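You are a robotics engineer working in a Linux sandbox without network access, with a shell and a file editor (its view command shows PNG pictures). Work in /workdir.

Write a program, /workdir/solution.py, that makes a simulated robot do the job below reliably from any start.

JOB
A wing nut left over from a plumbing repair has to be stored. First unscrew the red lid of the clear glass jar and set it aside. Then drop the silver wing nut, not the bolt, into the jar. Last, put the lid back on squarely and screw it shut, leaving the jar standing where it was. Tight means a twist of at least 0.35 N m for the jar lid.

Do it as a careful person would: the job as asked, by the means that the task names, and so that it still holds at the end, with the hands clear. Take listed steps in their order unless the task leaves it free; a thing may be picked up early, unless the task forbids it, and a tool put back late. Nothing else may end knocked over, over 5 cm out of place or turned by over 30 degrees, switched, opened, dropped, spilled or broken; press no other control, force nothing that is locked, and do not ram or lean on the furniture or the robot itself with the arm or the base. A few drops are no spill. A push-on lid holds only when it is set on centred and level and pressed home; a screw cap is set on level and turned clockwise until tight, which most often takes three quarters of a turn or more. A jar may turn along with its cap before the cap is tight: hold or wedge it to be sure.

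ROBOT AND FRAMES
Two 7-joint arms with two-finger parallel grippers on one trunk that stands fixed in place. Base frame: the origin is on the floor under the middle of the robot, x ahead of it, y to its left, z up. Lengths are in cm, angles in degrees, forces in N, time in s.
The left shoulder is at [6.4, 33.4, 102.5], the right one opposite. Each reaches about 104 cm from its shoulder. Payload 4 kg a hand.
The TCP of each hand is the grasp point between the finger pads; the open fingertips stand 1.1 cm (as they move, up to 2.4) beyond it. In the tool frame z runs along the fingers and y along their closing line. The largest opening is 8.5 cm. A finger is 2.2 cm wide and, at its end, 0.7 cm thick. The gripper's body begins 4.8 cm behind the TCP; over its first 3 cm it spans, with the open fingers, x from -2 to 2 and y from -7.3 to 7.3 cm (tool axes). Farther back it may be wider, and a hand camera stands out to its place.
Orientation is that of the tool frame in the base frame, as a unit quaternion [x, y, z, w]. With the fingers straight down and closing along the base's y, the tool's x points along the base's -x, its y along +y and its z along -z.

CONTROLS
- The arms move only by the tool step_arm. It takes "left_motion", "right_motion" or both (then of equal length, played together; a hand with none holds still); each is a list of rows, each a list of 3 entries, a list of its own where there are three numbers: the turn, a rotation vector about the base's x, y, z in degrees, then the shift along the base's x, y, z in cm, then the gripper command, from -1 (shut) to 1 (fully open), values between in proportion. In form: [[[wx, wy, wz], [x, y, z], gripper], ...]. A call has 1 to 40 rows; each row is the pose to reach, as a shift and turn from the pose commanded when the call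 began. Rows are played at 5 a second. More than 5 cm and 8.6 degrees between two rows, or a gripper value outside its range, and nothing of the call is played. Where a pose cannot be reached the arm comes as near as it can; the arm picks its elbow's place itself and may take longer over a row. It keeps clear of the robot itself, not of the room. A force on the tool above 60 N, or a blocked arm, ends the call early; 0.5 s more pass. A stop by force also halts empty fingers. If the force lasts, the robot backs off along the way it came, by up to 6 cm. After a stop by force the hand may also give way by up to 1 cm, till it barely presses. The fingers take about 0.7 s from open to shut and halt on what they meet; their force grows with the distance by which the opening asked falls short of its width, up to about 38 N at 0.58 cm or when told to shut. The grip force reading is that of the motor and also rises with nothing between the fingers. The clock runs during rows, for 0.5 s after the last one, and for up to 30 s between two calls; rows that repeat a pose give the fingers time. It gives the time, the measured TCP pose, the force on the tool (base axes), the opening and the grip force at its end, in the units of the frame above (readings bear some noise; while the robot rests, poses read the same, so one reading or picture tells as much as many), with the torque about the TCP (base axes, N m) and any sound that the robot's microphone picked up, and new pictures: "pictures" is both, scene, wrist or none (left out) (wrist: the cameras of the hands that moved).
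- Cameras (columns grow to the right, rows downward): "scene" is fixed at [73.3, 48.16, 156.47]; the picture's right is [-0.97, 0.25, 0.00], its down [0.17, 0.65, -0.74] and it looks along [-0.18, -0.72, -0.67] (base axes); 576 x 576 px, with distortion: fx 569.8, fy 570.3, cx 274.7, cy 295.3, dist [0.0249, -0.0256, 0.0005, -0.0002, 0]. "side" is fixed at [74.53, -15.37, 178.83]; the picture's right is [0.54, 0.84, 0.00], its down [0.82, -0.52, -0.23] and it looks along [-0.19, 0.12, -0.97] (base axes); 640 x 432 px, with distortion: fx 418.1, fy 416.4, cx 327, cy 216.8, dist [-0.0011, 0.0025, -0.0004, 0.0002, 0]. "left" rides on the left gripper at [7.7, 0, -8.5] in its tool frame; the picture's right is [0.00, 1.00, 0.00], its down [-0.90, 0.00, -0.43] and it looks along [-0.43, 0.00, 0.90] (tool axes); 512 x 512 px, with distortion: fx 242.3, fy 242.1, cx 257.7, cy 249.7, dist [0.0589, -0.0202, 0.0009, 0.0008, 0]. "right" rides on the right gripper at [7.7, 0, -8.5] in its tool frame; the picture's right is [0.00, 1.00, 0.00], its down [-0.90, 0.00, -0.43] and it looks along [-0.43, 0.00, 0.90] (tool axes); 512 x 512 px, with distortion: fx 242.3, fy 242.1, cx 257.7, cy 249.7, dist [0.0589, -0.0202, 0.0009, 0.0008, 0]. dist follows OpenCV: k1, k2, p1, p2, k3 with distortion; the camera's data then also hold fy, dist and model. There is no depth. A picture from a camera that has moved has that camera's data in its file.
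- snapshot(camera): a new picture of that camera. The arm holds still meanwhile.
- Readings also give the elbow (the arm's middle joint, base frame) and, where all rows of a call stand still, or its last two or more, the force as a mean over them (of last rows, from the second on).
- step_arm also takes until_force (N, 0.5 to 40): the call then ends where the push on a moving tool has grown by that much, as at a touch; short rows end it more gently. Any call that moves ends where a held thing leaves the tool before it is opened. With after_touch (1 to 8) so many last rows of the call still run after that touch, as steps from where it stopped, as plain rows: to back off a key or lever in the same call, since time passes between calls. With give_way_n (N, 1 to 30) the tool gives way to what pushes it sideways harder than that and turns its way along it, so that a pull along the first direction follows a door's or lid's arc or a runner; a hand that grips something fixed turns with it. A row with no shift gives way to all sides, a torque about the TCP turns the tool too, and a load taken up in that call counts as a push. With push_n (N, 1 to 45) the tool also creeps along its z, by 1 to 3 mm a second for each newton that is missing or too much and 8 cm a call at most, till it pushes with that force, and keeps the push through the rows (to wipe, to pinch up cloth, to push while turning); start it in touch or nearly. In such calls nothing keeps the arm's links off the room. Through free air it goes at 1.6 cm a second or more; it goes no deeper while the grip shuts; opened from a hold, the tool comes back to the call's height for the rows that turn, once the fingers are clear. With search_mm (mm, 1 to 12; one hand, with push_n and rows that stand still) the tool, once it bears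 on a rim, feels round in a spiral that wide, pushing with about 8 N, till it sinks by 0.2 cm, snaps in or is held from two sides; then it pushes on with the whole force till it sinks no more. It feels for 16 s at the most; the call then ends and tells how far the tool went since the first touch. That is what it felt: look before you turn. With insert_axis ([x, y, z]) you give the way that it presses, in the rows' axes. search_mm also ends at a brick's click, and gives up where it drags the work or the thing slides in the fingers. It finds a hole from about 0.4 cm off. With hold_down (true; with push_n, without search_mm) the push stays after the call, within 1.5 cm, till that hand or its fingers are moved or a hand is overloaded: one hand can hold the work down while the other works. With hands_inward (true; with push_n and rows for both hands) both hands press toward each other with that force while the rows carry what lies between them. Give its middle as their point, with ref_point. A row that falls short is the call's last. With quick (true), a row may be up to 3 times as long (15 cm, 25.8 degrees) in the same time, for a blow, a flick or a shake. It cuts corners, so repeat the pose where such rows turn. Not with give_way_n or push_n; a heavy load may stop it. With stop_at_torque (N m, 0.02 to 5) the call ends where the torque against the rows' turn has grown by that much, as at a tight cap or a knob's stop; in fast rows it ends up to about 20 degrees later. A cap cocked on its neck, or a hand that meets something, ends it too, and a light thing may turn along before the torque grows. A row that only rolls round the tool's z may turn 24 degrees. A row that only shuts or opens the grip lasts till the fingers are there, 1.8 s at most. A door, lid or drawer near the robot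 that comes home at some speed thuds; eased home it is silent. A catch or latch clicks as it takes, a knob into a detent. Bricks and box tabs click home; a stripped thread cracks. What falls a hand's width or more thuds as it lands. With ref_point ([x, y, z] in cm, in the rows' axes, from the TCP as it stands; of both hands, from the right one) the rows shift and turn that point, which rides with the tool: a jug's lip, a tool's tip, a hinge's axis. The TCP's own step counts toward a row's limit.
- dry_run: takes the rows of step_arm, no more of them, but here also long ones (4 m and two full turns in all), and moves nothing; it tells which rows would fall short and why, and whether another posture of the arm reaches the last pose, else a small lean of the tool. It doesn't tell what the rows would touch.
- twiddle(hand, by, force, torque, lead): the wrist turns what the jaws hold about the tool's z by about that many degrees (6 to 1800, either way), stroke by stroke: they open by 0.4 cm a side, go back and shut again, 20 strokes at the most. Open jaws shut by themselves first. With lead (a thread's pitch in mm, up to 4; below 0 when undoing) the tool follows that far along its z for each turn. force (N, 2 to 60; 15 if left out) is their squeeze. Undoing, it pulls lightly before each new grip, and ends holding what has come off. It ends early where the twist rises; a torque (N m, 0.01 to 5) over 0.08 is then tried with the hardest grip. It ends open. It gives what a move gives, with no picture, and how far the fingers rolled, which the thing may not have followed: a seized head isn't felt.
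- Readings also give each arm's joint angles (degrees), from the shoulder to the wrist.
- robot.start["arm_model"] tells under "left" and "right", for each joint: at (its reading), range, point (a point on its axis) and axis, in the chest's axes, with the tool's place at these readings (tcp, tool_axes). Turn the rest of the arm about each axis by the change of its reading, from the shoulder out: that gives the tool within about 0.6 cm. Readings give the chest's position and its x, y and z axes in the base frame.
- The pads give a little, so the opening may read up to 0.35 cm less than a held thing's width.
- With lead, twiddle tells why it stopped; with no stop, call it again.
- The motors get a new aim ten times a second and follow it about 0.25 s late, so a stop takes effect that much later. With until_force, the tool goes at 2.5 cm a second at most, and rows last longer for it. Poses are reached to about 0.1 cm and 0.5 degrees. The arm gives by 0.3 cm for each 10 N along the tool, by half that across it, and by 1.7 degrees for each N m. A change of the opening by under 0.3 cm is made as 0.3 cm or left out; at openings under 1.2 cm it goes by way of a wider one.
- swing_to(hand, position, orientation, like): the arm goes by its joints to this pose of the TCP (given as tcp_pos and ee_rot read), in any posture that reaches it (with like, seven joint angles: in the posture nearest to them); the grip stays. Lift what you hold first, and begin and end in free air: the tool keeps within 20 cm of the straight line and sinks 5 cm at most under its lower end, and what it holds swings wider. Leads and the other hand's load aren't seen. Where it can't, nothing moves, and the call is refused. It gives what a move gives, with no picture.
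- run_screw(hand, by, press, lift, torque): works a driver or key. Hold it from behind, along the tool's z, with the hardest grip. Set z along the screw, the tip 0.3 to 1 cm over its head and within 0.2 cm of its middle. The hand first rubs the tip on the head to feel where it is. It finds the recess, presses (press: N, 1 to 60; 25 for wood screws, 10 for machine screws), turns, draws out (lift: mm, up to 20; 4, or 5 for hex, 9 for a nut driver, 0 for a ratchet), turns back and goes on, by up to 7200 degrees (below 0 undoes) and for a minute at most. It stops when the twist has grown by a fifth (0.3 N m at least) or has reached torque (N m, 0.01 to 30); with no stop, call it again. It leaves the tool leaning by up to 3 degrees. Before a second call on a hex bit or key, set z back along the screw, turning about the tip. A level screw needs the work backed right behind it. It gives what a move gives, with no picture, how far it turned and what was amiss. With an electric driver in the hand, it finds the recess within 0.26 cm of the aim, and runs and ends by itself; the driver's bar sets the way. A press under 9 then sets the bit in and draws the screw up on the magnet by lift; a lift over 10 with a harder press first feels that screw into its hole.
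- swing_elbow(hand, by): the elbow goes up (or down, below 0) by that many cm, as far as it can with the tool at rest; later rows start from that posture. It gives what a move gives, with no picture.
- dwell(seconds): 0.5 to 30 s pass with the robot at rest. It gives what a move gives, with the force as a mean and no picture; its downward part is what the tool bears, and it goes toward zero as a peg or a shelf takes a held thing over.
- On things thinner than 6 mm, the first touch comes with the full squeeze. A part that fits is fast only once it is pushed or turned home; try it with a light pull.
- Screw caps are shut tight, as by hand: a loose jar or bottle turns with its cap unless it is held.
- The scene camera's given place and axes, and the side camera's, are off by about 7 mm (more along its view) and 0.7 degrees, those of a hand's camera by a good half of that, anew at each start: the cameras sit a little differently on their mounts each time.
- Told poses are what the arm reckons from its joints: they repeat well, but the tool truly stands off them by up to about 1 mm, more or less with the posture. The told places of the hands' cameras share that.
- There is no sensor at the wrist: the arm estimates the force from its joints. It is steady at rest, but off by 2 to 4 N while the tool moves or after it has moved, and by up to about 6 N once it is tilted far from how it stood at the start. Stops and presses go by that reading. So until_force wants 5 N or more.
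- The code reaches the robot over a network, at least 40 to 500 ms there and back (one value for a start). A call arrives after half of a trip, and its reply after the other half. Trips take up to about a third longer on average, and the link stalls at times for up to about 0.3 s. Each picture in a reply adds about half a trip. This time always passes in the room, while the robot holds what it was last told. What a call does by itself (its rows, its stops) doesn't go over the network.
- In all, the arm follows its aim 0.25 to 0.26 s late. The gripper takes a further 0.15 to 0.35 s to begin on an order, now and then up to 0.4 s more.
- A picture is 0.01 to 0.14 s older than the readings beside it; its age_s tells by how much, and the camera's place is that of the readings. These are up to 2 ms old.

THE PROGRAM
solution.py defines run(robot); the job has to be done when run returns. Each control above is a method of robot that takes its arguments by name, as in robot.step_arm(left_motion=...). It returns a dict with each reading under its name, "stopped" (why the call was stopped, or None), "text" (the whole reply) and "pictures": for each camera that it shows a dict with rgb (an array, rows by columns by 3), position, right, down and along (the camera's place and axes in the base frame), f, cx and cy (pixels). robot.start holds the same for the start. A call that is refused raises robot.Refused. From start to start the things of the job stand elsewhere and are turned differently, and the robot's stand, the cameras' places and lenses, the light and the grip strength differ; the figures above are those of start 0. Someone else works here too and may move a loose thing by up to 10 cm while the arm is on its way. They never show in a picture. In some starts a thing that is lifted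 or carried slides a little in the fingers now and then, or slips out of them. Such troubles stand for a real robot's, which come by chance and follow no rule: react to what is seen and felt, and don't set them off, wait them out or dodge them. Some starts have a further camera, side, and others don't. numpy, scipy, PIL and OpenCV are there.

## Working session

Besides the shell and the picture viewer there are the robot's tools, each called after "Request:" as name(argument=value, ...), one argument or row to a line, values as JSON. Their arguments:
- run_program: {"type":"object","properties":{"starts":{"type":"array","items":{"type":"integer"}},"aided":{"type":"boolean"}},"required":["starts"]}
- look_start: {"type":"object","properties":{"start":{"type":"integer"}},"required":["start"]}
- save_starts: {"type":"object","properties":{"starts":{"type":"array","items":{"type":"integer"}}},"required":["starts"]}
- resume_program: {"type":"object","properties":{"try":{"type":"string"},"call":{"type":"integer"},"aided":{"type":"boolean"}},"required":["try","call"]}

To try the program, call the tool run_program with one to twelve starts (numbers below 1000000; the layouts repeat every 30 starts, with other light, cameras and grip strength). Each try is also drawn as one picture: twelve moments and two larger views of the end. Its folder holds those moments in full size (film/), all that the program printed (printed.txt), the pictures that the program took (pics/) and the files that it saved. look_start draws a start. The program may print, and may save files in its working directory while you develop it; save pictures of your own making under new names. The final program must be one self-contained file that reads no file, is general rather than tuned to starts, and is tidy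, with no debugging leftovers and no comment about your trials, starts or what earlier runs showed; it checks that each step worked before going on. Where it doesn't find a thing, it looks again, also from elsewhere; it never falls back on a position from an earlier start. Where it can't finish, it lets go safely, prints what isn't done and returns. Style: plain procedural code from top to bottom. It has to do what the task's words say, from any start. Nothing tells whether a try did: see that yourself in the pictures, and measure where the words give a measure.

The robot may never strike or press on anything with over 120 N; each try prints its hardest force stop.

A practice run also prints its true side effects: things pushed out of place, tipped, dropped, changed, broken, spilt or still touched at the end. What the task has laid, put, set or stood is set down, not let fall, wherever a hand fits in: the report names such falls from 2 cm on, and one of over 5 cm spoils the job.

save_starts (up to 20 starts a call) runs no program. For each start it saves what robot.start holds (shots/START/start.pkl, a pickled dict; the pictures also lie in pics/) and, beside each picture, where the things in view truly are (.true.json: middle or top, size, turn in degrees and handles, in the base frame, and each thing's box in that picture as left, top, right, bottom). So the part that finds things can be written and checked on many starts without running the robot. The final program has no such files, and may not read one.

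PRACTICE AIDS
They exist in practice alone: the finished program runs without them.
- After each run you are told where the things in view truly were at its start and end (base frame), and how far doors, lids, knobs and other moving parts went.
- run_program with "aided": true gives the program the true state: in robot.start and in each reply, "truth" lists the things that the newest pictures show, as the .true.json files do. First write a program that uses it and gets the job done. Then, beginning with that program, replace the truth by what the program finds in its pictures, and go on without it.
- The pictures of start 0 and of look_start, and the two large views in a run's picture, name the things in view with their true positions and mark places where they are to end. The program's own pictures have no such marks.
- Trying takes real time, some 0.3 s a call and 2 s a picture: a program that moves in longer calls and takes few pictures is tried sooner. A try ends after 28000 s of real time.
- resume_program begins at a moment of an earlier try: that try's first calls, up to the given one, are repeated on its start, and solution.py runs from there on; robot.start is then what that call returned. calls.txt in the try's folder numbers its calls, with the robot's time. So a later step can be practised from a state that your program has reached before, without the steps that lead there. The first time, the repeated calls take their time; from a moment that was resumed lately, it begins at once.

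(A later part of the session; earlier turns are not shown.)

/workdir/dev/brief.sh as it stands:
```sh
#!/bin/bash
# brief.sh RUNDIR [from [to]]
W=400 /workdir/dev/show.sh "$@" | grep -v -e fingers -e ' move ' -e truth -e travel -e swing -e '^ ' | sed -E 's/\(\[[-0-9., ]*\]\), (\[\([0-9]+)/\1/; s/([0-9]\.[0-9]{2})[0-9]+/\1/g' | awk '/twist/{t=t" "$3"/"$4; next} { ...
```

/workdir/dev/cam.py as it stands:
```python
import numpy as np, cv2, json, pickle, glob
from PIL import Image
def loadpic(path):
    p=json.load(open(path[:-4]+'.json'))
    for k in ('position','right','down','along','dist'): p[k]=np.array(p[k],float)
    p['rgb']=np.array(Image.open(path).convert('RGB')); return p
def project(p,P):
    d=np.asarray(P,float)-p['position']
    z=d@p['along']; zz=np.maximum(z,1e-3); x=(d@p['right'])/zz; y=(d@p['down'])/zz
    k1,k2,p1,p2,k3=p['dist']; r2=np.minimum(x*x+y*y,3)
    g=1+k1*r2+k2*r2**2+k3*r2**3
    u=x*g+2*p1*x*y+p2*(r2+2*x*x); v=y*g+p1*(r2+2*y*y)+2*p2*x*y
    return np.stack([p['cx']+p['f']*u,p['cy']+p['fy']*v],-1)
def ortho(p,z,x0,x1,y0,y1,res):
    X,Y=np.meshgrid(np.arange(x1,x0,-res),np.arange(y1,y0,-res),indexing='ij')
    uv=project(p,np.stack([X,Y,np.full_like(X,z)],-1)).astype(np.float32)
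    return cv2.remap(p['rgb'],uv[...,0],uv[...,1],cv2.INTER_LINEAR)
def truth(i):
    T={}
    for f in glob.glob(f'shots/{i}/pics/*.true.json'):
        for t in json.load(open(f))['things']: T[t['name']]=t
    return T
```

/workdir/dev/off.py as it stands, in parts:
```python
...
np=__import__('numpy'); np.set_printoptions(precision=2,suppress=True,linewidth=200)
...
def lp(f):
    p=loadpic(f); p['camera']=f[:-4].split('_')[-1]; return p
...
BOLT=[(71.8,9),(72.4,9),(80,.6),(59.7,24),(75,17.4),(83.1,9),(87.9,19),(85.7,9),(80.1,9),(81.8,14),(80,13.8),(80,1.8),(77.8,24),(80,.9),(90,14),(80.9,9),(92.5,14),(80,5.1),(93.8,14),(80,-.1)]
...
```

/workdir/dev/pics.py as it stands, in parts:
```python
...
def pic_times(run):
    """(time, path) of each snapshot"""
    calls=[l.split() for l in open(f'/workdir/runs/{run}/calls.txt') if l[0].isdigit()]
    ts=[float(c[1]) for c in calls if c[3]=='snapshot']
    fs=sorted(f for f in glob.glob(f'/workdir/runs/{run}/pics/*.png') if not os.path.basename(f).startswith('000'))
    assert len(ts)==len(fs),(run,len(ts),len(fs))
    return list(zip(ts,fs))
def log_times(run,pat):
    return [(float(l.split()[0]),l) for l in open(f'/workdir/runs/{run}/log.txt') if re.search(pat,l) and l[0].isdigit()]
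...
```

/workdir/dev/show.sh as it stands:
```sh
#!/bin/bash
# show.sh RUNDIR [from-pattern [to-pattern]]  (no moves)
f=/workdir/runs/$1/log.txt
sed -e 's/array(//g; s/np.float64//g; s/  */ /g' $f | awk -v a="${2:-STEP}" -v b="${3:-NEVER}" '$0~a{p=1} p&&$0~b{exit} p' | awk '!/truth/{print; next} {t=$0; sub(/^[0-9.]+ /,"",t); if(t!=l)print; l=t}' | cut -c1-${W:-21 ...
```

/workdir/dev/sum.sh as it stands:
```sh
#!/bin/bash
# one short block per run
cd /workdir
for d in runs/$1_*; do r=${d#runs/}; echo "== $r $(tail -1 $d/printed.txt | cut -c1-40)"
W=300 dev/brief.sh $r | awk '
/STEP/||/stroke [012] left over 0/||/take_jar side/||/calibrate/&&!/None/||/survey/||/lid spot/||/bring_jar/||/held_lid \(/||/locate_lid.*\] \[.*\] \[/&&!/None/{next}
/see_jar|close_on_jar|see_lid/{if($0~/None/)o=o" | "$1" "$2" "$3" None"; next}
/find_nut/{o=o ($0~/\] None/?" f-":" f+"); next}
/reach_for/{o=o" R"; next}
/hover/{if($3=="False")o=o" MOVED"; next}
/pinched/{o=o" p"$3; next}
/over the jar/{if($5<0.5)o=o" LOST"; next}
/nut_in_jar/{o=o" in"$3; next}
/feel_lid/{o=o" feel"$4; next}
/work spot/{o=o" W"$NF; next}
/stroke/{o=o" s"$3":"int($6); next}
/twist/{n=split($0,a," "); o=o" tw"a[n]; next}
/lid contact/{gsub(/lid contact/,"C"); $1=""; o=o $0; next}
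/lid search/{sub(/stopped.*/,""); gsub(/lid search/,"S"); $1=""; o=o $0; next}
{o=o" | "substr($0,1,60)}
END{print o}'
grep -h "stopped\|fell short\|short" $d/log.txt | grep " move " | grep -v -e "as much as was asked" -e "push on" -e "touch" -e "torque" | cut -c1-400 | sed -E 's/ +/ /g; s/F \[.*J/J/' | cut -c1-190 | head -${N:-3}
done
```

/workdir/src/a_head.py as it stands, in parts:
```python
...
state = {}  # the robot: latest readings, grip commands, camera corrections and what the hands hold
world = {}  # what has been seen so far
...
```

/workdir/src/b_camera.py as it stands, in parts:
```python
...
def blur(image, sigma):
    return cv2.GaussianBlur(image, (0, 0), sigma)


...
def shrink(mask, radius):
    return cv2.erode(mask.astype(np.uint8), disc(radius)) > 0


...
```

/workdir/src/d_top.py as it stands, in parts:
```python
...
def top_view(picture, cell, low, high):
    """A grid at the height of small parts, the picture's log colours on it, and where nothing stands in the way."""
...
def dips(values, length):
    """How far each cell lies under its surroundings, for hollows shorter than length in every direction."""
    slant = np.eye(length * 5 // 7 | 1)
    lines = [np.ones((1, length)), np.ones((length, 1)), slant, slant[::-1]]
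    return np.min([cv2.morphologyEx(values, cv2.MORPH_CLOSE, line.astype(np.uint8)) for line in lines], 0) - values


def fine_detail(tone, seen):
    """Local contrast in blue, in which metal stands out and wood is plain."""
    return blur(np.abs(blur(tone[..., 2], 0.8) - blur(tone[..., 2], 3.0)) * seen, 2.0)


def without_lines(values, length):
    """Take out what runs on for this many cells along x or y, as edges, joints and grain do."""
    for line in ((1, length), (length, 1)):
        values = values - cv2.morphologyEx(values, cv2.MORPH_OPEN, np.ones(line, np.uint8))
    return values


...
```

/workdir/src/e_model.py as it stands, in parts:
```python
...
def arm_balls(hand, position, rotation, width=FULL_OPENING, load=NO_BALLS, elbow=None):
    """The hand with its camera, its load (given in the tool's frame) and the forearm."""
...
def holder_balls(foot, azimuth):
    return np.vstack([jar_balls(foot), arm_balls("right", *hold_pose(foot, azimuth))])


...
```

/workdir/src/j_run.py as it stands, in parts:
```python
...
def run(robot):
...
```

Request:
run_program(
  starts=[36,96,40,39,72,73,74,75,76,77,78,79],
)

```text
start 36: the program ran to its end; ended at 281 s after 184 calls; force stops 0; side effects: none; picture: runs/027_start36/film.png
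truly, at the start (base frame, cm): glass jar middle [68.7, 6.1, 84.9], turned 170.0 degrees; wing nut middle [83.0, 20.9, 81.0], turned -116.0 degrees; parts jar top [68.7, 6.1, 80.4], turned 170.0 degrees; jar lid middle [68.7, 6.1, 89.4], turned 170.0 degrees
truly, at the end (base frame, cm): glass jar middle [68.6, 6.1, 84.9], turned 168.0 degrees; wing nut middle [67.9, 5.8, 81.4], turned -156.0 degrees; parts jar top [68.6, 6.1, 80.4], turned 168.0 degrees; jar lid middle [68.6, 6.1, 89.4], turned -92.0 degrees; bolt middle [87.9, 19.0, 80.9], turned -90.0 degrees; hand brush middle [73.7, -25.0, 83.9], turned -5.0 degrees
truly, parts that move: tube light switch rocker turns from -7 (shut) to 7 (open) degrees: 7 at the start, 7 to 7 on the way, 7 at the end; left low cupboard door turns from 0 (shut) to 108 (open) degrees: 0 at the start, 0 to 0 on the way, 0 at the end
Done: the nut is in the jar, and the jar is shut and in its place.

start 96: the program ran to its end; ended at 291 s after 185 calls; force stops 0; side effects: none; picture: runs/027_start96/film.png
truly, at the start (base frame, cm): glass jar middle [68.7, 6.1, 84.9], turned 170.0 degrees; wing nut middle [83.0, 20.9, 81.0], turned -116.0 degrees; parts jar top [68.7, 6.1, 80.4], turned 170.0 degrees; jar lid middle [68.7, 6.1, 89.4], turned 170.0 degrees; hand brush middle [73.7, -25.0, 83.9], turned -5.0 degrees
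truly, at the end (base frame, cm): glass jar middle [68.7, 5.9, 84.9], turned 169.0 degrees; wing nut middle [67.8, 5.8, 81.4], turned 171.0 degrees; parts jar top [68.7, 5.9, 80.4], turned 169.0 degrees; jar lid middle [68.7, 5.9, 89.4], turned -29.0 degrees; bolt middle [87.9, 19.0, 80.9], turned -90.0 degrees; hand brush middle [73.7, -25.0, 83.9], turned -5.0 degrees
truly, parts that move: left low cupboard door turns from 0 (shut) to 108 (open) degrees: 0 at the start, 0 to 0 on the way, 0 at the end
Done: the nut is in the jar, and the jar is shut and in its place.

start 40: the program ran to its end; ended at 339 s after 201 calls; force stops 0; side effects: none; picture: runs/027_start40/film.png
truly, at the start (base frame, cm): glass jar middle [69.6, -13.9, 84.9], turned 51.0 degrees; wing nut middle [87.0, 0.5, 81.0], turned -14.0 degrees; parts jar top [69.6, -13.9, 80.4], turned 51.0 degrees; jar lid middle [69.6, -13.9, 89.4], turned 51.0 degrees
truly, at the end (base frame, cm): glass jar middle [69.7, -13.9, 84.9], turned 55.0 degrees; wing nut middle [68.6, -14.2, 81.4], turned 10.0 degrees; parts jar top [69.7, -13.9, 80.4], turned 55.0 degrees; jar lid middle [69.7, -13.9, 89.4], turned 147.0 degrees; hand brush middle [78.7, -35.0, 83.9], turned -5.0 degrees; bolt middle [80.0, 13.8, 80.9], turned -90.0 degrees
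truly, parts that move: left low cupboard door turns from 0 (shut) to 108 (open) degrees: 0 at the start, 0 to 0 on the way, 0 at the end
Done: the nut is in the jar, and the jar is shut and in its place.

start 39: the program ran to its end; ended at 303 s after 200 calls; force stops 0; side effects: none; picture: runs/027_start39/film.png
truly, at the start (base frame, cm): glass jar middle [78.8, -12.6, 84.9], turned 2.0 degrees; wing nut middle [86.5, 0.4, 81.0], turned 162.0 degrees; parts jar top [78.8, -12.6, 80.4], turned 2.0 degrees; jar lid middle [78.8, -12.6, 89.4], turned 2.0 degrees
truly, at the end (base frame, cm): glass jar middle [79.0, -12.9, 84.9], turned -1.0 degrees; wing nut middle [77.9, -13.3, 81.4], turned -166.0 degrees; parts jar top [79.0, -12.9, 80.4], turned -1.0 degrees; jar lid middle [79.0, -12.9, 89.4], turned 101.0 degrees; hand brush middle [73.7, -30.0, 83.9], turned -5.0 degrees; bolt middle [81.8, 14.0, 80.9], turned -90.0 degrees
truly, parts that move: tube light switch rocker turns from -7 (shut) to 7 (open) degrees: 7 at the start, 7 to 7 on the way, 7 at the end; left low cupboard door turns from 0 (shut) to 108 (open) degrees: 0 at the start, 0 to 0 on the way, 0 at the end
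Done: the nut is in the jar, and the jar is shut and in its place.

start 72: the program ran to its end; ended at 300 s after 200 calls; force stops 0; side effects: none; picture: runs/027_start72/film.png
truly, at the start (base frame, cm): glass jar middle [57.3, -5.2, 84.9], turned 85.0 degrees; wing nut middle [70.7, 10.1, 81.0], turned -75.0 degrees; parts jar top [57.3, -5.2, 80.4], turned 85.0 degrees; jar lid middle [57.3, -5.2, 89.4], turned 85.0 degrees; hand brush middle [58.7, -20.0, 83.9], turned -5.0 degrees
truly, at the end (base frame, cm): glass jar middle [57.2, -5.2, 84.9], turned 79.0 degrees; wing nut middle [57.0, -4.0, 81.0], turned -35.0 degrees; jar lid middle [57.2, -5.2, 89.4], turned -172.0 degrees; hand brush middle [58.7, -20.0, 83.9], turned -5.0 degrees
truly, parts that move: left low cupboard door turns from 0 (shut) to 108 (open) degrees: 0 at the start, 0 to 0 on the way, 0 at the end
Done: the nut is in the jar, and the jar is shut and in its place.

start 73: the program ran to its end; ended at 312 s after 200 calls; force stops 0; side effects: none; picture: runs/027_start73/film.png
truly, at the start (base frame, cm): glass jar middle [96.2, -13.3, 84.9], turned -47.0 degrees; wing nut middle [67.8, 13.9, 81.0], turned -124.0 degrees; parts jar top [96.2, -13.3, 80.4], turned -47.0 degrees
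truly, at the end (base frame, cm): glass jar middle [96.3, -13.1, 84.9], turned -48.0 degrees; wing nut middle [97.3, -14.4, 81.0], turned -140.0 degrees; parts jar top [96.3, -13.1, 80.4], turned -48.0 degrees; jar lid middle [96.3, -13.1, 89.4], turned 52.0 degrees; hand brush middle [78.7, -30.0, 83.9], turned -5.0 degrees; bolt middle [80.0, 0.9, 80.9], turned -90.0 degrees
truly, parts that move: tube light switch rocker turns from -7 (shut) to 7 (open) degrees: 7 at the start, 7 to 7 on the way, 7 at the end; left low cupboard door turns from 0 (shut) to 108 (open) degrees: 0 at the start, 0 to 0 on the way, 0 at the end
Done: the nut is in the jar, and the jar is shut and in its place.

start 74: the program ran to its end; ended at 378 s after 212 calls; force stops 0; side effects: none; picture: runs/027_start74/film.png
truly, at the start (base frame, cm): glass jar middle [95.6, -15.0, 84.9], turned -69.0 degrees; wing nut middle [70.9, 12.6, 81.0], turned 88.0 degrees; parts jar top [95.6, -15.0, 80.4], turned -69.0 degrees
truly, at the end (base frame, cm): glass jar middle [95.8, -15.0, 84.9], turned -67.0 degrees; wing nut middle [95.7, -15.1, 81.4], turned -152.0 degrees; parts jar top [95.8, -15.0, 80.4], turned -67.0 degrees; jar lid middle [95.8, -15.0, 89.4], turned 38.0 degrees; hand brush middle [78.7, -30.0, 83.9], turned -5.0 degrees; bolt middle [90.0, 14.0, 80.9], turned -90.0 degrees
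truly, parts that move: left low cupboard door turns from 0 (shut) to 108 (open) degrees: 0 at the start, 0 to 0 on the way, 0 at the end
Done: the nut is in the jar, and the jar is shut and in its place.

start 75: the program ran to its end; ended at 319 s after 195 calls; force stops 0; side effects: none; picture: runs/027_start75/film.png
truly, at the start (base frame, cm): glass jar middle [74.8, 1.8, 84.9], turned -89.0 degrees; wing nut middle [58.4, 14.9, 81.0], turned -129.0 degrees; parts jar top [74.8, 1.8, 80.4], turned -89.0 degrees
truly, at the end (base frame, cm): glass jar middle [74.6, 1.7, 84.9], turned -90.0 degrees; wing nut middle [74.4, 1.7, 81.4], turned -171.0 degrees; parts jar top [74.6, 1.7, 80.4], turned -90.0 degrees; jar lid middle [74.6, 1.7, 89.4], turned 30.0 degrees; bolt middle [80.9, 9.0, 80.9], turned -90.0 degrees; hand brush middle [73.7, -35.0, 83.9], turned -5.0 degrees; folded quilt middle [67.4, 60.1, 79.7], its own corners [[42.8, 40.2, 78.9], [43.0, 40.1, 80.5], [91.9, 40.0, 80.1], [91.9, 40.0, 78.9]], 50% lying open
truly, parts that move: left low cupboard door turns from 0 (shut) to 108 (open) degrees: 0 at the start, 0 to 0 on the way, 0 at the end
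Done: the nut is in the jar, and the jar is shut and in its place.

start 76: the program ran to its end; ended at 349 s after 219 calls; force stops 0; side effects: none; picture: runs/027_start76/film.png
truly, at the start (base frame, cm): glass jar middle [84.2, -5.9, 84.9], turned 50.0 degrees; wing nut middle [74.9, 6.5, 81.0], turned -49.0 degrees; parts jar top [84.2, -5.9, 80.4], turned 50.0 degrees
truly, at the end (base frame, cm): glass jar middle [84.3, -5.8, 84.9], turned 52.0 degrees; wing nut middle [84.2, -5.6, 81.4], turned 29.0 degrees; parts jar top [84.3, -5.8, 80.4], turned 52.0 degrees; jar lid middle [84.3, -5.8, 89.4], turned 160.0 degrees; hand brush middle [73.7, -30.0, 83.9], turned -5.0 degrees; bolt middle [92.5, 14.0, 80.9], turned -90.0 degrees
truly, parts that move: left low cupboard door turns from 0 (shut) to 108 (open) degrees: 0 at the start, 0 to 0 on the way, 0 at the end
Done: the nut is in the jar, and the jar is shut and in its place.

start 77: the program ran to its end; ended at 320 s after 203 calls; force stops 0; side effects: none; picture: runs/027_start77/film.png
truly, at the start (base frame, cm): glass jar middle [63.9, -24.4, 84.9], turned -84.0 degrees; wing nut middle [71.3, -5.4, 81.0], turned 48.0 degrees; parts jar top [63.9, -24.4, 80.4], turned -84.0 degrees; jar lid middle [63.9, -24.4, 89.4], turned -84.0 degrees; bolt middle [80.0, 5.1, 80.9], turned -90.0 degrees
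truly, at the end (base frame, cm): glass jar middle [63.7, -24.2, 84.9], turned -89.0 degrees; wing nut middle [62.4, -25.1, 81.0], turned -52.0 degrees; parts jar top [63.7, -24.2, 80.4], turned -89.0 degrees; jar lid middle [63.7, -24.2, 89.4], turned 11.0 degrees; hand brush middle [78.7, -35.0, 83.9], turned -5.0 degrees; bolt middle [80.0, 5.1, 80.9], turned -90.0 degrees
truly, parts that move: right low cupboard door turns from 0 (shut) to 108 (open) degrees: 0 at the start, 0 to 0 on the way, 0 at the end; left low cupboard door turns from 0 (shut) to 108 (open) degrees: 0 at the start, 0 to 0 on the way, 0 at the end
Done: the nut is in the jar, and the jar is shut and in its place.

start 78: the program ran to its end; ended at 337 s after 202 calls; force stops 0; side effects: none; picture: runs/027_start78/film.png
truly, at the start (base frame, cm): glass jar middle [81.0, -16.4, 84.9], turned -111.0 degrees; wing nut middle [89.2, 12.0, 81.0], turned -70.0 degrees; parts jar top [81.0, -16.4, 80.4], turned -111.0 degrees
truly, at the end (base frame, cm): glass jar middle [81.1, -16.4, 84.9], turned -111.0 degrees; wing nut middle [81.8, -17.4, 80.9], turned 77.0 degrees; parts jar top [81.1, -16.4, 80.4], turned -111.0 degrees; jar lid middle [81.1, -16.4, 89.4], turned -7.0 degrees; hand brush middle [78.7, -30.0, 83.9], turned -5.0 degrees; bolt middle [93.8, 14.0, 80.9], turned -90.0 degrees
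truly, parts that move: left low cupboard door turns from 0 (shut) to 108 (open) degrees: 0 at the start, 0 to 0 on the way, 0 at the end
Done: the nut is in the jar, and the jar is shut and in its place.

start 79: the program ran to its end; ended at 339 s after 211 calls; force stops 0; side effects: bolt was pushed out of place; picture: runs/027_start79/film.png
truly, at the start (base frame, cm): glass jar middle [91.2, -3.2, 84.9], turned 140.0 degrees; wing nut middle [66.9, 12.8, 81.0], turned -53.0 degrees; parts jar top [91.2, -3.2, 80.4], turned 140.0 degrees
truly, at the end (base frame, cm): glass jar middle [91.2, -3.1, 84.9], turned 139.0 degrees; wing nut middle [91.1, -3.1, 81.4], turned 20.0 degrees; parts jar top [91.2, -3.1, 80.4], turned 139.0 degrees; jar lid middle [91.2, -3.1, 89.4], turned -117.0 degrees; bolt middle [88.0, 2.1, 80.8], turned -22.0 degrees; hand brush middle [78.7, -30.0, 83.9], turned -5.0 degrees; tube light switch rocker middle [91.8, 28.0, 134.3], turned to 7.0 degrees (shut -7.0, open 7.0)
truly, parts that move: tube light switch rocker turns from -7 (shut) to 7 (open) degrees: 7 at the start, 7 to 7 on the way, 7 at the end; left low cupboard door turns from 0 (shut) to 108 (open) degrees: 0 at the start, 0 to 0 on the way, 0 at the end
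Done: the nut is in the jar, and the jar is shut and in its place.
```

```bash
cd /workdir; dev/sum.sh 027; grep -h "no view" runs/027*/log.txt; grep -h reach_for runs/027*/log.txt | sed -E 's/np.float64//g; s/([0-9]\.[0-9])[0-9]+/\1/g' | awk '$0!~/None/' | cut -c1-100
```

```text
== 027_start36 Done: the nut is in the jar, and the jar
 W0.81 feel90.23 f+ R p1.24 in0.36 R C 60 [-0.02 -0.02 -0. ] feel90.53 s2:12 tw0.56/-0.68 s3:88 tw1.62/-1.52 feel90.22
== 027_start39 Done: the nut is in the jar, and the jar
 W1.78 feel90.12 f+ R p1.27 in0.41 R C 60 [-0.05 -0.01 -0.08] feel90.43 s2:15 tw0.62/-0.18 s3:87 tw0.77/-0.1 feel90.12
== 027_start40 Done: the nut is in the jar, and the jar
 W5.15 feel90.2 f+ R p1.25 in0.41 R C 45 [0.06 0.03 0.73] S [-0.16 0.05 -0.1 ] feel90.47 s2:13 tw0.65/-0.46 s3:88 tw1.23/-1.09 feel90.19
== 027_start72 Done: the nut is in the jar, and the jar
 W0.65 feel90.11 f+ R p0.0 f+ f+ R p1.25 in0.16 R C 45 [-0.02 0.02 -0.08] feel90.42 s2:5 tw0.55/-0.44 s3:88 tw1.03/-1.23 feel90.11
== 027_start73 Done: the nut is in the jar, and the jar
 W8.47 feel90.21 f+ R p1.36 in0.28 R C 60 [-0.08 -0.03 -0.24] feel90.53 s2:14 tw0.62/-0.76 s3:88 tw0.96/-1.04 feel90.21
== 027_start74 Done: the nut is in the jar, and the jar
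 W5.27 feel90.09 f+ R p1.37 in0.35 R C 60 [-0.03 -0.01 -0.13] feel90.41 s1:40 tw0.1/-0.12 s2:7 tw0.4/-0.64 s3:88 tw1.16/-1.24 feel90.08
== 027_start75 Done: the nut is in the jar, and the jar
 W1.46 feel90.15 f+ R p1.25 in0.48 R C 60 [-0.05 -0. -0.01] feel90.46 s2:22 tw0.7/-0.73 feel90.16
== 027_start76 Done: the nut is in the jar, and the jar
 W1.91 feel90.13 f+ R p0.0 f+ f+ R p1.25 in0.41 R C 60 [-0.07 -0. -0.28] feel90.43 s2:13 tw0.64/-0.47 s3:88 tw1.16/-1.06 feel90.14
== 027_start77 Done: the nut is in the jar, and the jar
 W6.66 feel90.17 f+ R p1.27 in0.38 R C 60 [0.02 0.05 0.86] S [-0. 0. -0.05] feel90.46 s2:13 tw0.59/-0.44 s3:88 tw0.94/-1.09 feel90.18
== 027_start78 Done: the nut is in the jar, and the jar
 W2.15 feel90.12 f+ R p1.39 in0.16 R C 60 [0.05 0.03 0.75] S [-0.09 0. -0.18] feel90.41 s2:15 tw0.57/-1.24 s3:87 tw1.32/-1.97 feel90.11
== 027_start79 Done: the nut is in the jar, and the jar
 W6.34 feel90.08 f+ R MOVED f- f+ R p1.23 in0.37 R C 45 [ 0.01 -0.02 -0.04] feel90.41 s2:14 tw0.66/-0.11 s3:88 tw0.62/-0.22 feel90.11
== 027_start96 Done: the nut is in the jar, and the jar
 W0.6 feel90.09 f+ R p1.4 in0.42 R C 60 [-0.05 -0.06 -0.1 ] feel90.45 s2:14 tw0.54/-0.44 s3:88 tw0.98/-1.11 feel90.16
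134.4 reach_for [83.0 20.9 81.0] 63.0 4.2 ((20.7), 20) []
146.2 reach_for [86.4  0.4 80.9] 162.0 1.1 ((-22.3), 35) []
168.0 reach_for [87.1  0.5 81.  ] 168.0 1.1 ((-22.1), 35) []
133.0 reach_for [70.8  10.1 80.9] 105.0 0.7 ((-59.8), 15) []
153.6 reach_for [77.3  6.4 80.9] 93.0 2.3 ((-50.7), 35) []
151.9 reach_for [67.9 13.7 81.0] 57.0 0.3 ((42.3), 0) []
177.1 reach_for [70.8 12.6 80.8] 87.0 0.4 ((-77.8), 0) []
156.9 reach_for [58.3 14.9  80.9] 51.0 0.3 ((40.3), 0) []
159.4 reach_for [74.9   6.4 80.9] 132.0 0.4 ((-31.5), 10) []
181.8 reach_for [75.2 -0.4 80.9] 141.0 0.5 ((-36.1), 15) []
155.9 reach_for [71.3 -5.5 80.9] 48.0 2.8 ((19.0), 20) []
160.6 reach_for [89.1 11.8 80.9] 108.0 4.3 ((-34.5), 35) []
162.2 reach_for [66.9 12.8 80.8] 129.0 1.0 ((-18.7), 0) []
176.6 reach_for [64.2 20.2 80.8] 147.0 0.0 ((-22.8), 0) []
140.9 reach_for [82.8 20.9 80.8] 66.0 3.9 ((20.7), 20) []
```

```bash
cd /workdir; W=200 dev/show.sh 027_start79 | grep -v -e travel | sed -E 's/Tz.*op /op/; s/J \[[^]]*\]//' | cut -c1-190 | head -42; grep -h -o '"name": "bolt".\{0,120\}' shots/19/pics/*.true.json | head -1; ls runs/027_start79/pics | head -20
```

```text
0.0 STEP find the jar and the nut
10.3 swing left [ 55.97 3.98 112.02] [ 46. 14. 8. 89. 24. 46. -43.] None
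11.2 move left [ 56. 4. 112.] miss [ 0.08 0.03 -0.07] F [0.5, 1.4, 1.9] op8.51  
12.9 move left [ 61.85 9.81 107.38] miss [-0.07 -0.09 -0.04] F [1.1, 0.8, 1.0] op8.51  
12.9 survey jar [90.61 -3.34 80.41] top [ 57.86 -43.09] [99.86 22.91] parts [([66.4, 12.4]), 0.88), ([59.8, -9.8]), 0.32), ([80.5, 1.3]), 0.19)]
12.9 STEP take hold of the jar
15.8 move left [ 48. 30. 107.34] miss [-0.09 0.13 0.06] F [0.5, 0.5, 0.8] op8.51  
16.6 move left [ 48. 30. 106.41] miss [ 0.08 -0.08 0.02] F [1.1, 0.0, 0.6] op8.51  
25.4 swing right [ 61.99 -15.01 112.38] [ 6. 13. -5. 128. 22. -41. -12.] None
26.5 fingers right 8.5 8.51 0.0
27.4 move right [ 62. -15.01 112.38] miss [0. 0. 0.01] F [-1.1, -0.1, -0.5] op8.51  
27.4 take_jar side 25 0.11
30.2 move right [86.98 -5.03 97.61] miss [-0.02 0.02 0.09] F [-2.6, 1.2, 1.2] op8.51  
31.6 see_jar right [91.34 -2.53 80.41] ([ 0.62, 0.27, -0.4 , -0. , 0. , -0.01]), [(72, 72)])
33.5 move right [85.55 -1.96 96.96] miss [ 0.01 -0.08 -0.03] F [-0.7, -0.4, 1.3] op8.51  
36.1 move right [88.36 -7.99 96.57] miss [-0.02 0.01 0.08] F [-0.8, 0.2, 1.1] op8.51  
37.9 move right [86.48 -3.81 97.59] miss [ 0.02 0.08 -0.08] F [-1.2, -1.0, -0.2] op8.51  
40.1 move right [86.98 -5.02 97.59] miss [-0.01 0.07 0.06] F [-2.1, 0.1, -0.1] op8.51  
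40.1 calibrate right [91.07 -3.09 90.13] ([-0.26, -0.56, -0.37, -0. , 0. , -0.08, 0.34, 0.24, -0.33,
 0.09, -0.18, -0.05]), [(41, 41), (41, 41), (72, 72), (72, 72)])
41.8 move right [91.07 -3.09 93.23] miss [-0.06 0.01 0.01] F [-1.6, -0.4, 0.3] op8.51  
43.2 see_jar right [91.06 -3.13 80.03] ([ 0.24, 0.11, 0. , -0. , -0. , 0.02]), [(54, 54)])
45.0 move right [91.06 -3.13 92.23] miss [ 0.01 -0.13 0.05] F [-1.7, 1.1, 1.0] op8.51  
48.7 move right [91.06 -3.13 85.23] miss [ 0.06 0. -0.04] F [-1.1, -1.2, 1.0] op8.51  
48.7 close_on_jar [91.06 -3.17 80.03] [91.12 -3.13 85.19] ([ 0.01, -0.03, -0.01, 0. , -0. , -0.21]), [(46, 46)])
49.7 move right [91.06 -3.17 85.23] miss [-0.04 -0. 0.01] F [-0.8, -0.7, 0.7] op8.51  
51.8 fingers right 0 7.13 40.3
51.8 work spot ([64.25832202, 0.50617607, 80.03309421]), 0) 6.34
51.8 bring_jar [64.26 0.51 80.03] 0 0.72 ([ 82.73391043, -14.13648875, 80.03309421]), 18.75, 0.8)
57.1 move right [91.02 -3.2 86.07] miss [-0.02 -0.03 -0.06] F [-1.3, 1.2, -2.1] op7.13  
60.6 move right [ 82.73 -14.14 86.07] miss [0.02 0.09 0.05] F [-0.7, -0.2, -1.1] op7.13  
66.8 move right [64.26 0.51 86.07] miss [ 0.02 -0.12 -0.02] F [-1.1, -0.6, -1.7] op7.13  
68.7 move right [64.28 0.39 84.73] miss [0.05 0.02 0.47] F [-1.1, -0.4, 0.4] op7.13  stopped in row 5 (right hand): the force on the tool changed by as much as 
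70.2 fingers right 8.5 8.51 0.1
70.2 close_on_jar [64.32 0.4 80.03] [64.33 0.41 85.2 ] ([ 0.04, 0.01, -0.01, 0. , 0. , -0.32]), [(45, 45)])
71.3 move right [64.32 0.4 85.23] miss [ 0.01 0.01 -0.03] F [-1.1, -0.6, 0.5] op8.51  
73.4 fingers right 0 7.13 40.7
73.4 STEP unscrew the lid
76.5 move left [ 64.32 0.4 106.42] miss [-0.01 -0.07 0.02] F [-0.3, 0.6, -0.1] op8.51  
77.9 move left [64.32 0.4 95.63] miss [-0.02 0.06 -0.05] F [-0.7, -0.5, 0.5] op8.51  
79.3 see_jar left [6.443e+01 6.000e-02 8.003e+01] ([ 0.15, 0.03, 0.42, -0. , 0. , -0.01]), [(70, 72)])
80.6 fingers left 8.5 8.51 0.1
000_left.json
000_left.png
000_right.json
000_right.png
000_scene.json
000_scene.png
000_side.json
000_side.png
004_left.json
004_left.png
006_left.json
006_left.png
015_right.json
015_right.png
018_right.json
018_right.png
019_right.json
019_right.png
021_right.json
021_right.png
```

View /workdir/runs/027_start79/film.png

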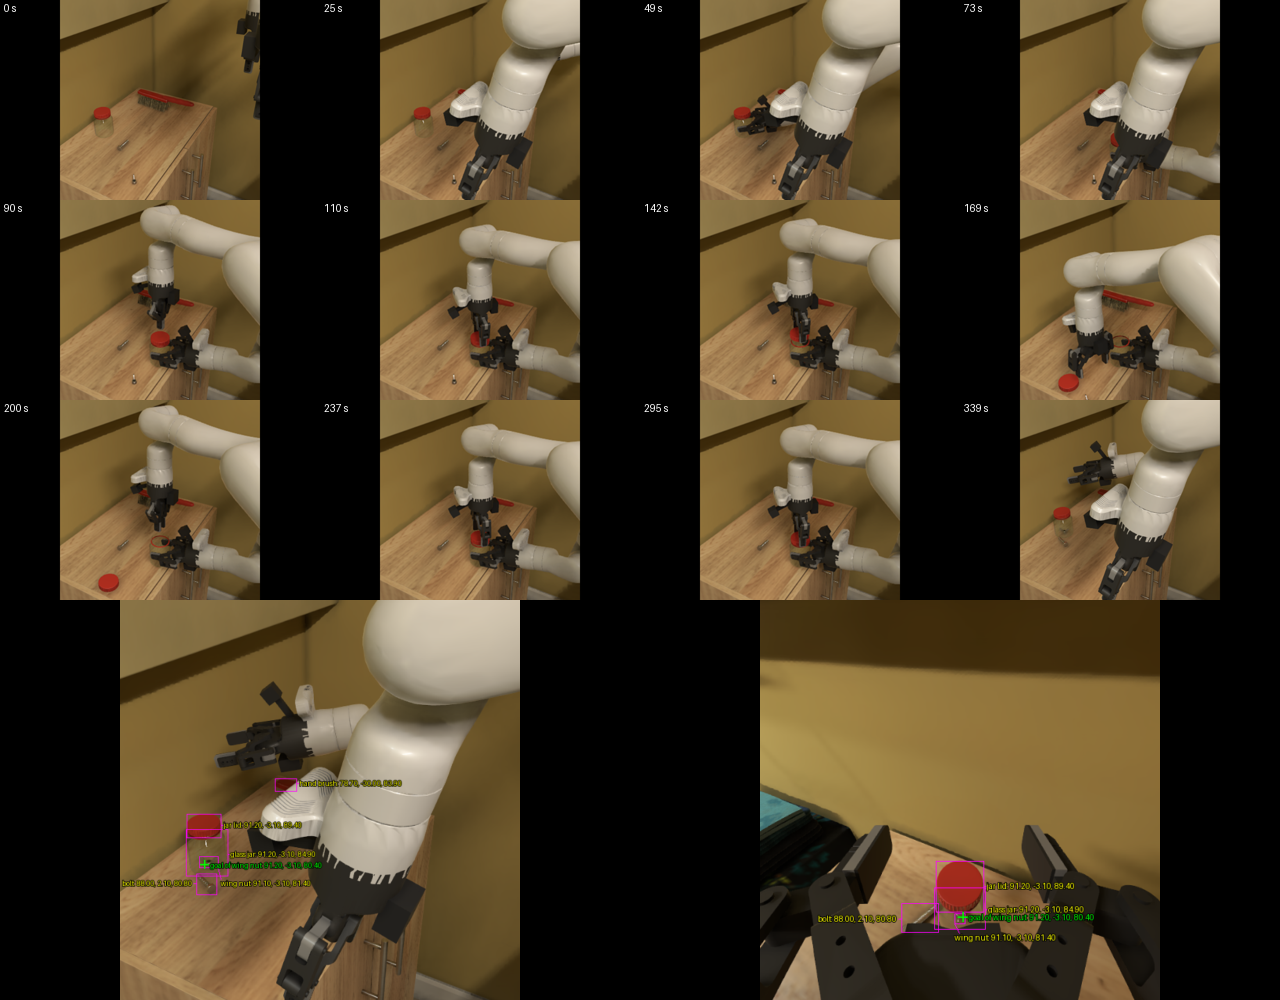

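```bash
cd /workdir; grep -e find_nut -e bring_jar -e hover runs/027_start79/log.txt | sed -E 's/np.float64//g; s/array//g; s/([0-9]\.[0-9]{2})[0-9]+/\1/g' | cut -c1-220; python3 - <<'E'
import pickle,numpy as np
for i in range(1,7):
    s,w=pickle.load(open(f'/workdir/runs/027_start79/step{i}.pkl','rb'))
    print(i,[(p['middle'][:2].round(1).tolist(),round(float(p['promise']),2),len(p['balls'])) for p in w['parts']],[o[:2].round() for o in w['others']])
E
ls runs/027_start79/pics | grep left.png | tr '\n' ' '; cat dev/off.py | head -40; cat dev/pics.py dev/mont.py
```

```text
51.8 bring_jar [64.26  0.51 80.03] 0 0.72 (([ 82.73, -14.13,  80.03]), 18.75, 0.8)
162.2 find_nut [66.41 12.36 81.31] (([66.95, 12.80, 80.88 ]), (129.0)) (1.23, 0.6) () [(([67., 13.]), 1.1), (([ 60., -10.]), 0.32)]
166.7 hover False
175.1 find_nut [66.96 12.81 80.88] None (0.28, -0.36) (2.03, (1.99), True) [(([65., 19.]), 0.64), (([ 60., -10.]), 0.32)]
176.6 find_nut [64.78 18.97 80.88] (([64.20, 20.20, 80.88 ]), (147.0)) (1.23, 0.72) (2.03, (1.99), True) [(([64., 20.]), 1.03), (([ 60., -10.]), 0.32)]
181.4 hover True
317.2 bring_jar [91.06 -3.17 80.03] 25 0.0 (([77.83, -1.39, 79.98 ]), 12.53, 0.8)
1 [([66.6, 12.3], 0.88, 14), ([59.6, -10.0], 0.32, 4), ([79.8, -0.5], 0.19, 41)] []
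2 [([66.6, 12.3], 0.88, 14), ([59.6, -10.0], 0.32, 4), ([79.8, -0.5], 0.19, 41)] []
3 [([66.6, 12.3], 0.88, 14), ([59.6, -10.0], 0.32, 4), ([79.8, -0.5], 0.19, 41)] []
4 [([66.6, 12.3], 0.88, 14), ([59.6, -10.0], 0.32, 4), ([79.8, -0.5], 0.19, 41)] []
5 [([59.6, -10.0], 0.32, 4), ([60.7, 11.1], -0.09, 75)] [array([ 60., -10.])]
6 [([59.6, -10.0], 0.32, 4), ([60.7, 11.1], -0.09, 75)] [array([ 60., -10.])]
000_left.png 004_left.png 006_left.png 053_left.png 056_left.png 069_left.png 072_left.png 074_left.png 107_left.png 109_left.png 114_left.png 117_left.png 121_left.png 126_left.png 129_left.png 131_left.png 136_left.png 154_left.png 157_left.png 159_left.png 164_left.png 168_left.png 170_left.png 179_left.png import sys; sys.path.insert(0,'/workdir/dev')
from cam import loadpic, truth; from mont import mont
import glob,json,pickle,time
np=__import__('numpy'); np.set_printoptions(precision=2,suppress=True,linewidth=200)
src=''.join(open(f).read() for f in sorted(glob.glob('/workdir/src/*.py')))
exec(compile(src,'sol','exec'))
def reset():
    state['correction']={'left':np.zeros(6),'right':np.zeros(6)}
def lp(f):
    p=loadpic(f); p['camera']=f[:-4].split('_')[-1]; return p
reset()
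def rundir(i): return f'/workdir/runs/{"011" if i<10 else "012"}_start{i}'
def views(i): return [lp(f) for f in sorted(glob.glob(rundir(i)+'/pics/*_left.png'))[1:]]
BOLT=[(71.8,9),(72.4,9),(80,.6),(59.7,24),(75,17.4),(83.1,9),(87.9,19),(85.7,9),(80.1,9),(81.8,14),(80,13.8),(80,1.8),(77.8,24),(80,.9),(90,14),(80.9,9),(92.5,14),(80,5.1),(93.8,14),(80,-.1)]
MOVED={3:(56.4,.8,20),15:(59.9,10.1,-132),17:(64.3,-.7,47)}
def nut_truth(i):
    t=truth(i)['wing nut']; return np.array(t['centre'][:2]+[t['yaw']])
def covered(p,i,extra=True):
    ax=np.array([p['right'],p['down'],p['along']]); T=np.array([[0,1,0],[-.9,0,-.43],[-.43,0,.9]])
    R=Rotation.from_matrix(ax.T@T); tcp=p['position']-R.apply([7.7,0,-8.5])
    Tr=truth(i); j=np.array(Tr['glass jar']['centre'])-[0,0,4.9]
    p['arms']=arm_balls('left',tcp,R); world['jar']=j; return p
TOPS=[(59,18),(59,18),(59,23),(49,33),(54,23),(59,18),(54,28),(59,18),(64,18),(54,23),(59,18),(59,23),(39,33),(59,23),(59,23),(54,18),(54,23),(59,18),(59,23),(59,23)]
def setworld(i):
    world.update(table=80.,lid=None,parts=[],brush=NO_BALLS,low=np.array([TOPS[i][0],TOPS[i][1]-66.]),high=np.array([TOPS[i][0]+42.,TOPS[i][1]]))
import sys,glob,json,re,os
def pic_times(run):
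    """(time, path) of each snapshot"""
    calls=[l.split() for l in open(f'/workdir/runs/{run}/calls.txt') if l[0].isdigit()]
    ts=[float(c[1]) for c in calls if c[3]=='snapshot']
    fs=sorted(f for f in glob.glob(f'/workdir/runs/{run}/pics/*.png') if not os.path.basename(f).startswith('000'))
    assert len(ts)==len(fs),(run,len(ts),len(fs))
    return list(zip(ts,fs))
def log_times(run,pat):
    return [(float(l.split()[0]),l) for l in open(f'/workdir/runs/{run}/log.txt') if re.search(pat,l) and l[0].isdigit()]
def pics_at(run,pat):
    """the last picture taken at each log line that matches"""
    pt=pic_times(run); out=[]
    for t,l in log_times(run,pat):
        c=[p for p in pt if p[0]<=t+1.2]
        if c: out.append((c[-1][1],l))
    return out
import sys
from PIL import Image, ImageDraw
def mont(paths,out,cols=4,w=None,labels=None):
    ims=[Image.open(p).convert('RGB') if isinstance(p,str) else Image.fromarray(p) for p in paths]
    if w: ims=[i.resize((w,int(i.height*w/i.width)),Image.LANCZOS) for i in ims]
    W=max(i.width for i in ims);H=max(i.height for i in ims)
    rows=(len(ims)+cols-1)//cols
    M=Image.new('RGB',(W*cols,H*rows))
    for k,i in enumerate(ims):
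        M.paste(i,((k%cols)*W,(k//cols)*H))
        l=labels[k] if labels else (paths[k] if isinstance(paths[k],str) else str(k))
        ImageDraw.Draw(M).text(((k%cols)*W+3,(k//cols)*H+3),l[-45:],fill=(0,255,255))
    M.save(out)
if __name__=='__main__':
    mont(sys.argv[4:],sys.argv[1],int(sys.argv[2]),int(sys.argv[3]) or None)
```

```bash
cd /workdir; python3 dev/mont.py /tmp/m.png 4 320 runs/027_start79/pics/{004,006,109,114,117,121,126,129}_left.png
```

```text
(no output)
```

View /tmp/m.png

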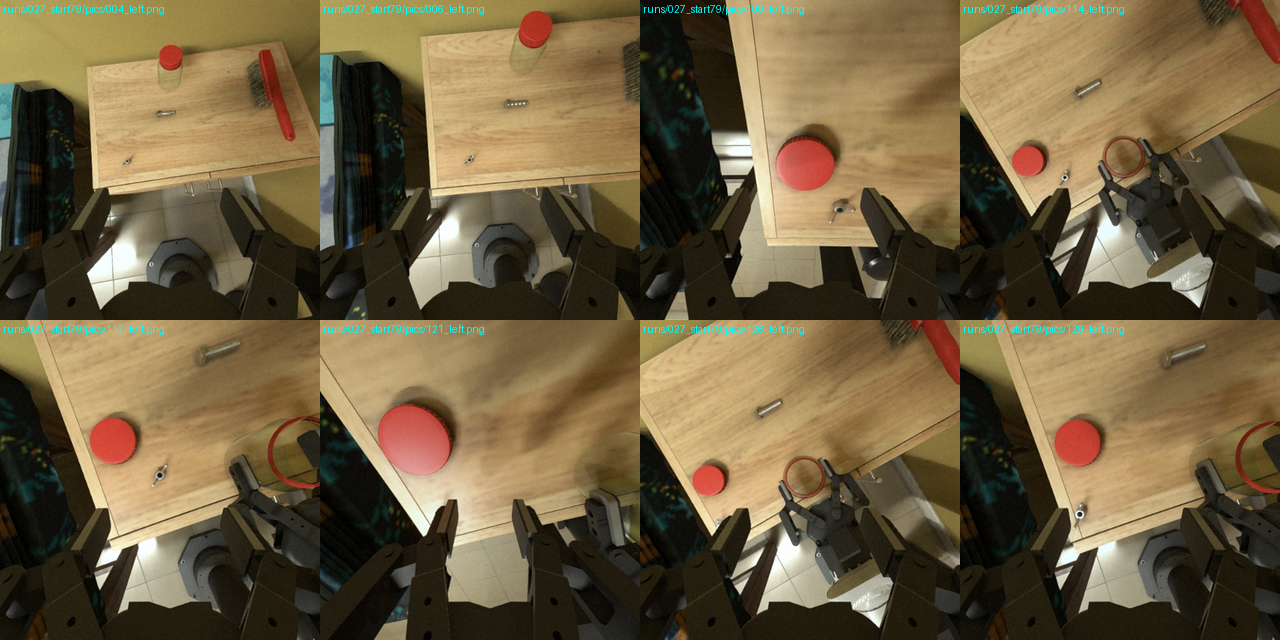

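```bash
cd /workdir; cat > dev/t11.py <<'E'
exec(open('/workdir/dev/off.py').read())
from pics import *
from multiprocessing import Pool
def job(run):
    i=int(run.split('start')[1])%30
    s,w=pickle.load(open(f'/workdir/runs/{run}/step4.pkl','rb'))
    s5,w5=pickle.load(open(f'/workdir/runs/{run}/step5.pkl','rb'))
    state.update(s); world.update(w); out=[]
    tp=log_times(run,'pinched [0-9]')[-1][0]
    for t,f in pic_times(run):
        if not f.endswith('left.png') or t<s['reading']: continue
        p=lp(f); ax=np.array([p['right'],p['down'],p['along']]); T=np.array([[0,1,0],[-.9,0,-.43],[-.43,0,.9]])
        R=Rotation.from_matrix(ax.T@T); tcp=p['position']-R.apply([7.7,0,-8.5])
        p['arms']=np.vstack([arm_balls('left',tcp,R),holder_balls(world['jar'],world['side'])])
        cell=0.15
        grid, tone, seen = top_view(p, cell, world["low"] + [1.5, 0.7], world["high"] - 0.7)
        seen = shrink(seen, 3)
        detail = without_lines(fine_detail(tone, seen), round(10 / cell))
        darkness = dips(blur(tone.mean(-1), 1.2), 15) * seen
        pl=shrink(seen,12)
        for name,q in (('bolt',BOLT[i]),('gone',w5['nut'][:2] if t>tp else None)):
            if q is None: continue
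            d=np.linalg.norm(grid[...,:2]-q,axis=-1)
            if pl[d<0.3].any():
                r=2.8 if name=='bolt' else 1.5
                out.append((name,run,f[-12:-9],float(detail[d<r].max()),float(darkness[d<r].max()),float(np.linalg.norm(p['position']-[*q,80])),float(((detail>0.04)&(d<r)).sum()*cell**2),float(((detail>0.025)&(d<r)).sum()*cell**2)))
    return out
runs=[os.path.basename(d) for d in sorted(glob.glob('/workdir/runs/02[67]_*'))]
res=sum(Pool(8).map(job,runs),[])
pickle.dump(res,open('/tmp/t11.pkl','wb'))
for n in('bolt','gone'):
    a=np.array([r[3:] for r in res if r[0]==n]); print(n,len(a)); print(np.percentile(a,[0,2,10,50,90,98,100],axis=0).round(3).tolist())
for r in sorted([r for r in res if r[0]=='bolt'],key=lambda r:r[3])[:8]: print(r[1:3],np.round(r[3:],3).tolist())
E
time python3 dev/t11.py
```

```text
bolt 136
[[0.172, 0.121, 14.566, 4.23, 5.895], [0.182, 0.137, 14.712, 7.319, 10.132], [0.196, 0.245, 16.388, 11.25, 13.219], [0.269, 0.408, 26.263, 12.566, 14.884], [0.36, 0.616, 35.108, 13.691, 16.616], [0.435, 0.72, 38.52, 14.357, 17.377], [0.456, 0.734, 41.09, 15.12, 17.64]]
gone 87
[[0.008, 0.0, 14.5, 0.0, 0.0], [0.009, 0.001, 15.582, 0.0, 0.0], [0.01, 0.009, 18.868, 0.0, 0.0], [0.02, 0.028, 27.965, 0.0, 0.0], [0.052, 0.044, 35.365, 0.23, 1.094], [0.094, 0.095, 38.046, 2.989, 4.184], [0.107, 0.135, 40.411, 3.465, 4.568]]
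('026_start71', '202') [0.172, 0.139, 32.439, 10.237, 12.308]
('026_start61', '171') [0.174, 0.233, 24.93, 10.035, 13.072]
('027_start73', '152') [0.182, 0.167, 36.249, 11.835, 13.41]
('026_start71', '120') [0.182, 0.243, 23.356, 11.678, 13.905]
('026_start67', '116') [0.183, 0.364, 23.865, 10.035, 13.028]
('026_start68', '171') [0.183, 0.245, 26.195, 11.07, 12.78]
('026_start62', '152') [0.183, 0.229, 34.74, 12.105, 14.512]
('026_start70', '152') [0.184, 0.413, 32.495, 7.785, 9.202]
real	0m7.070s
user	0m12.442s
sys	0m1.089s
```

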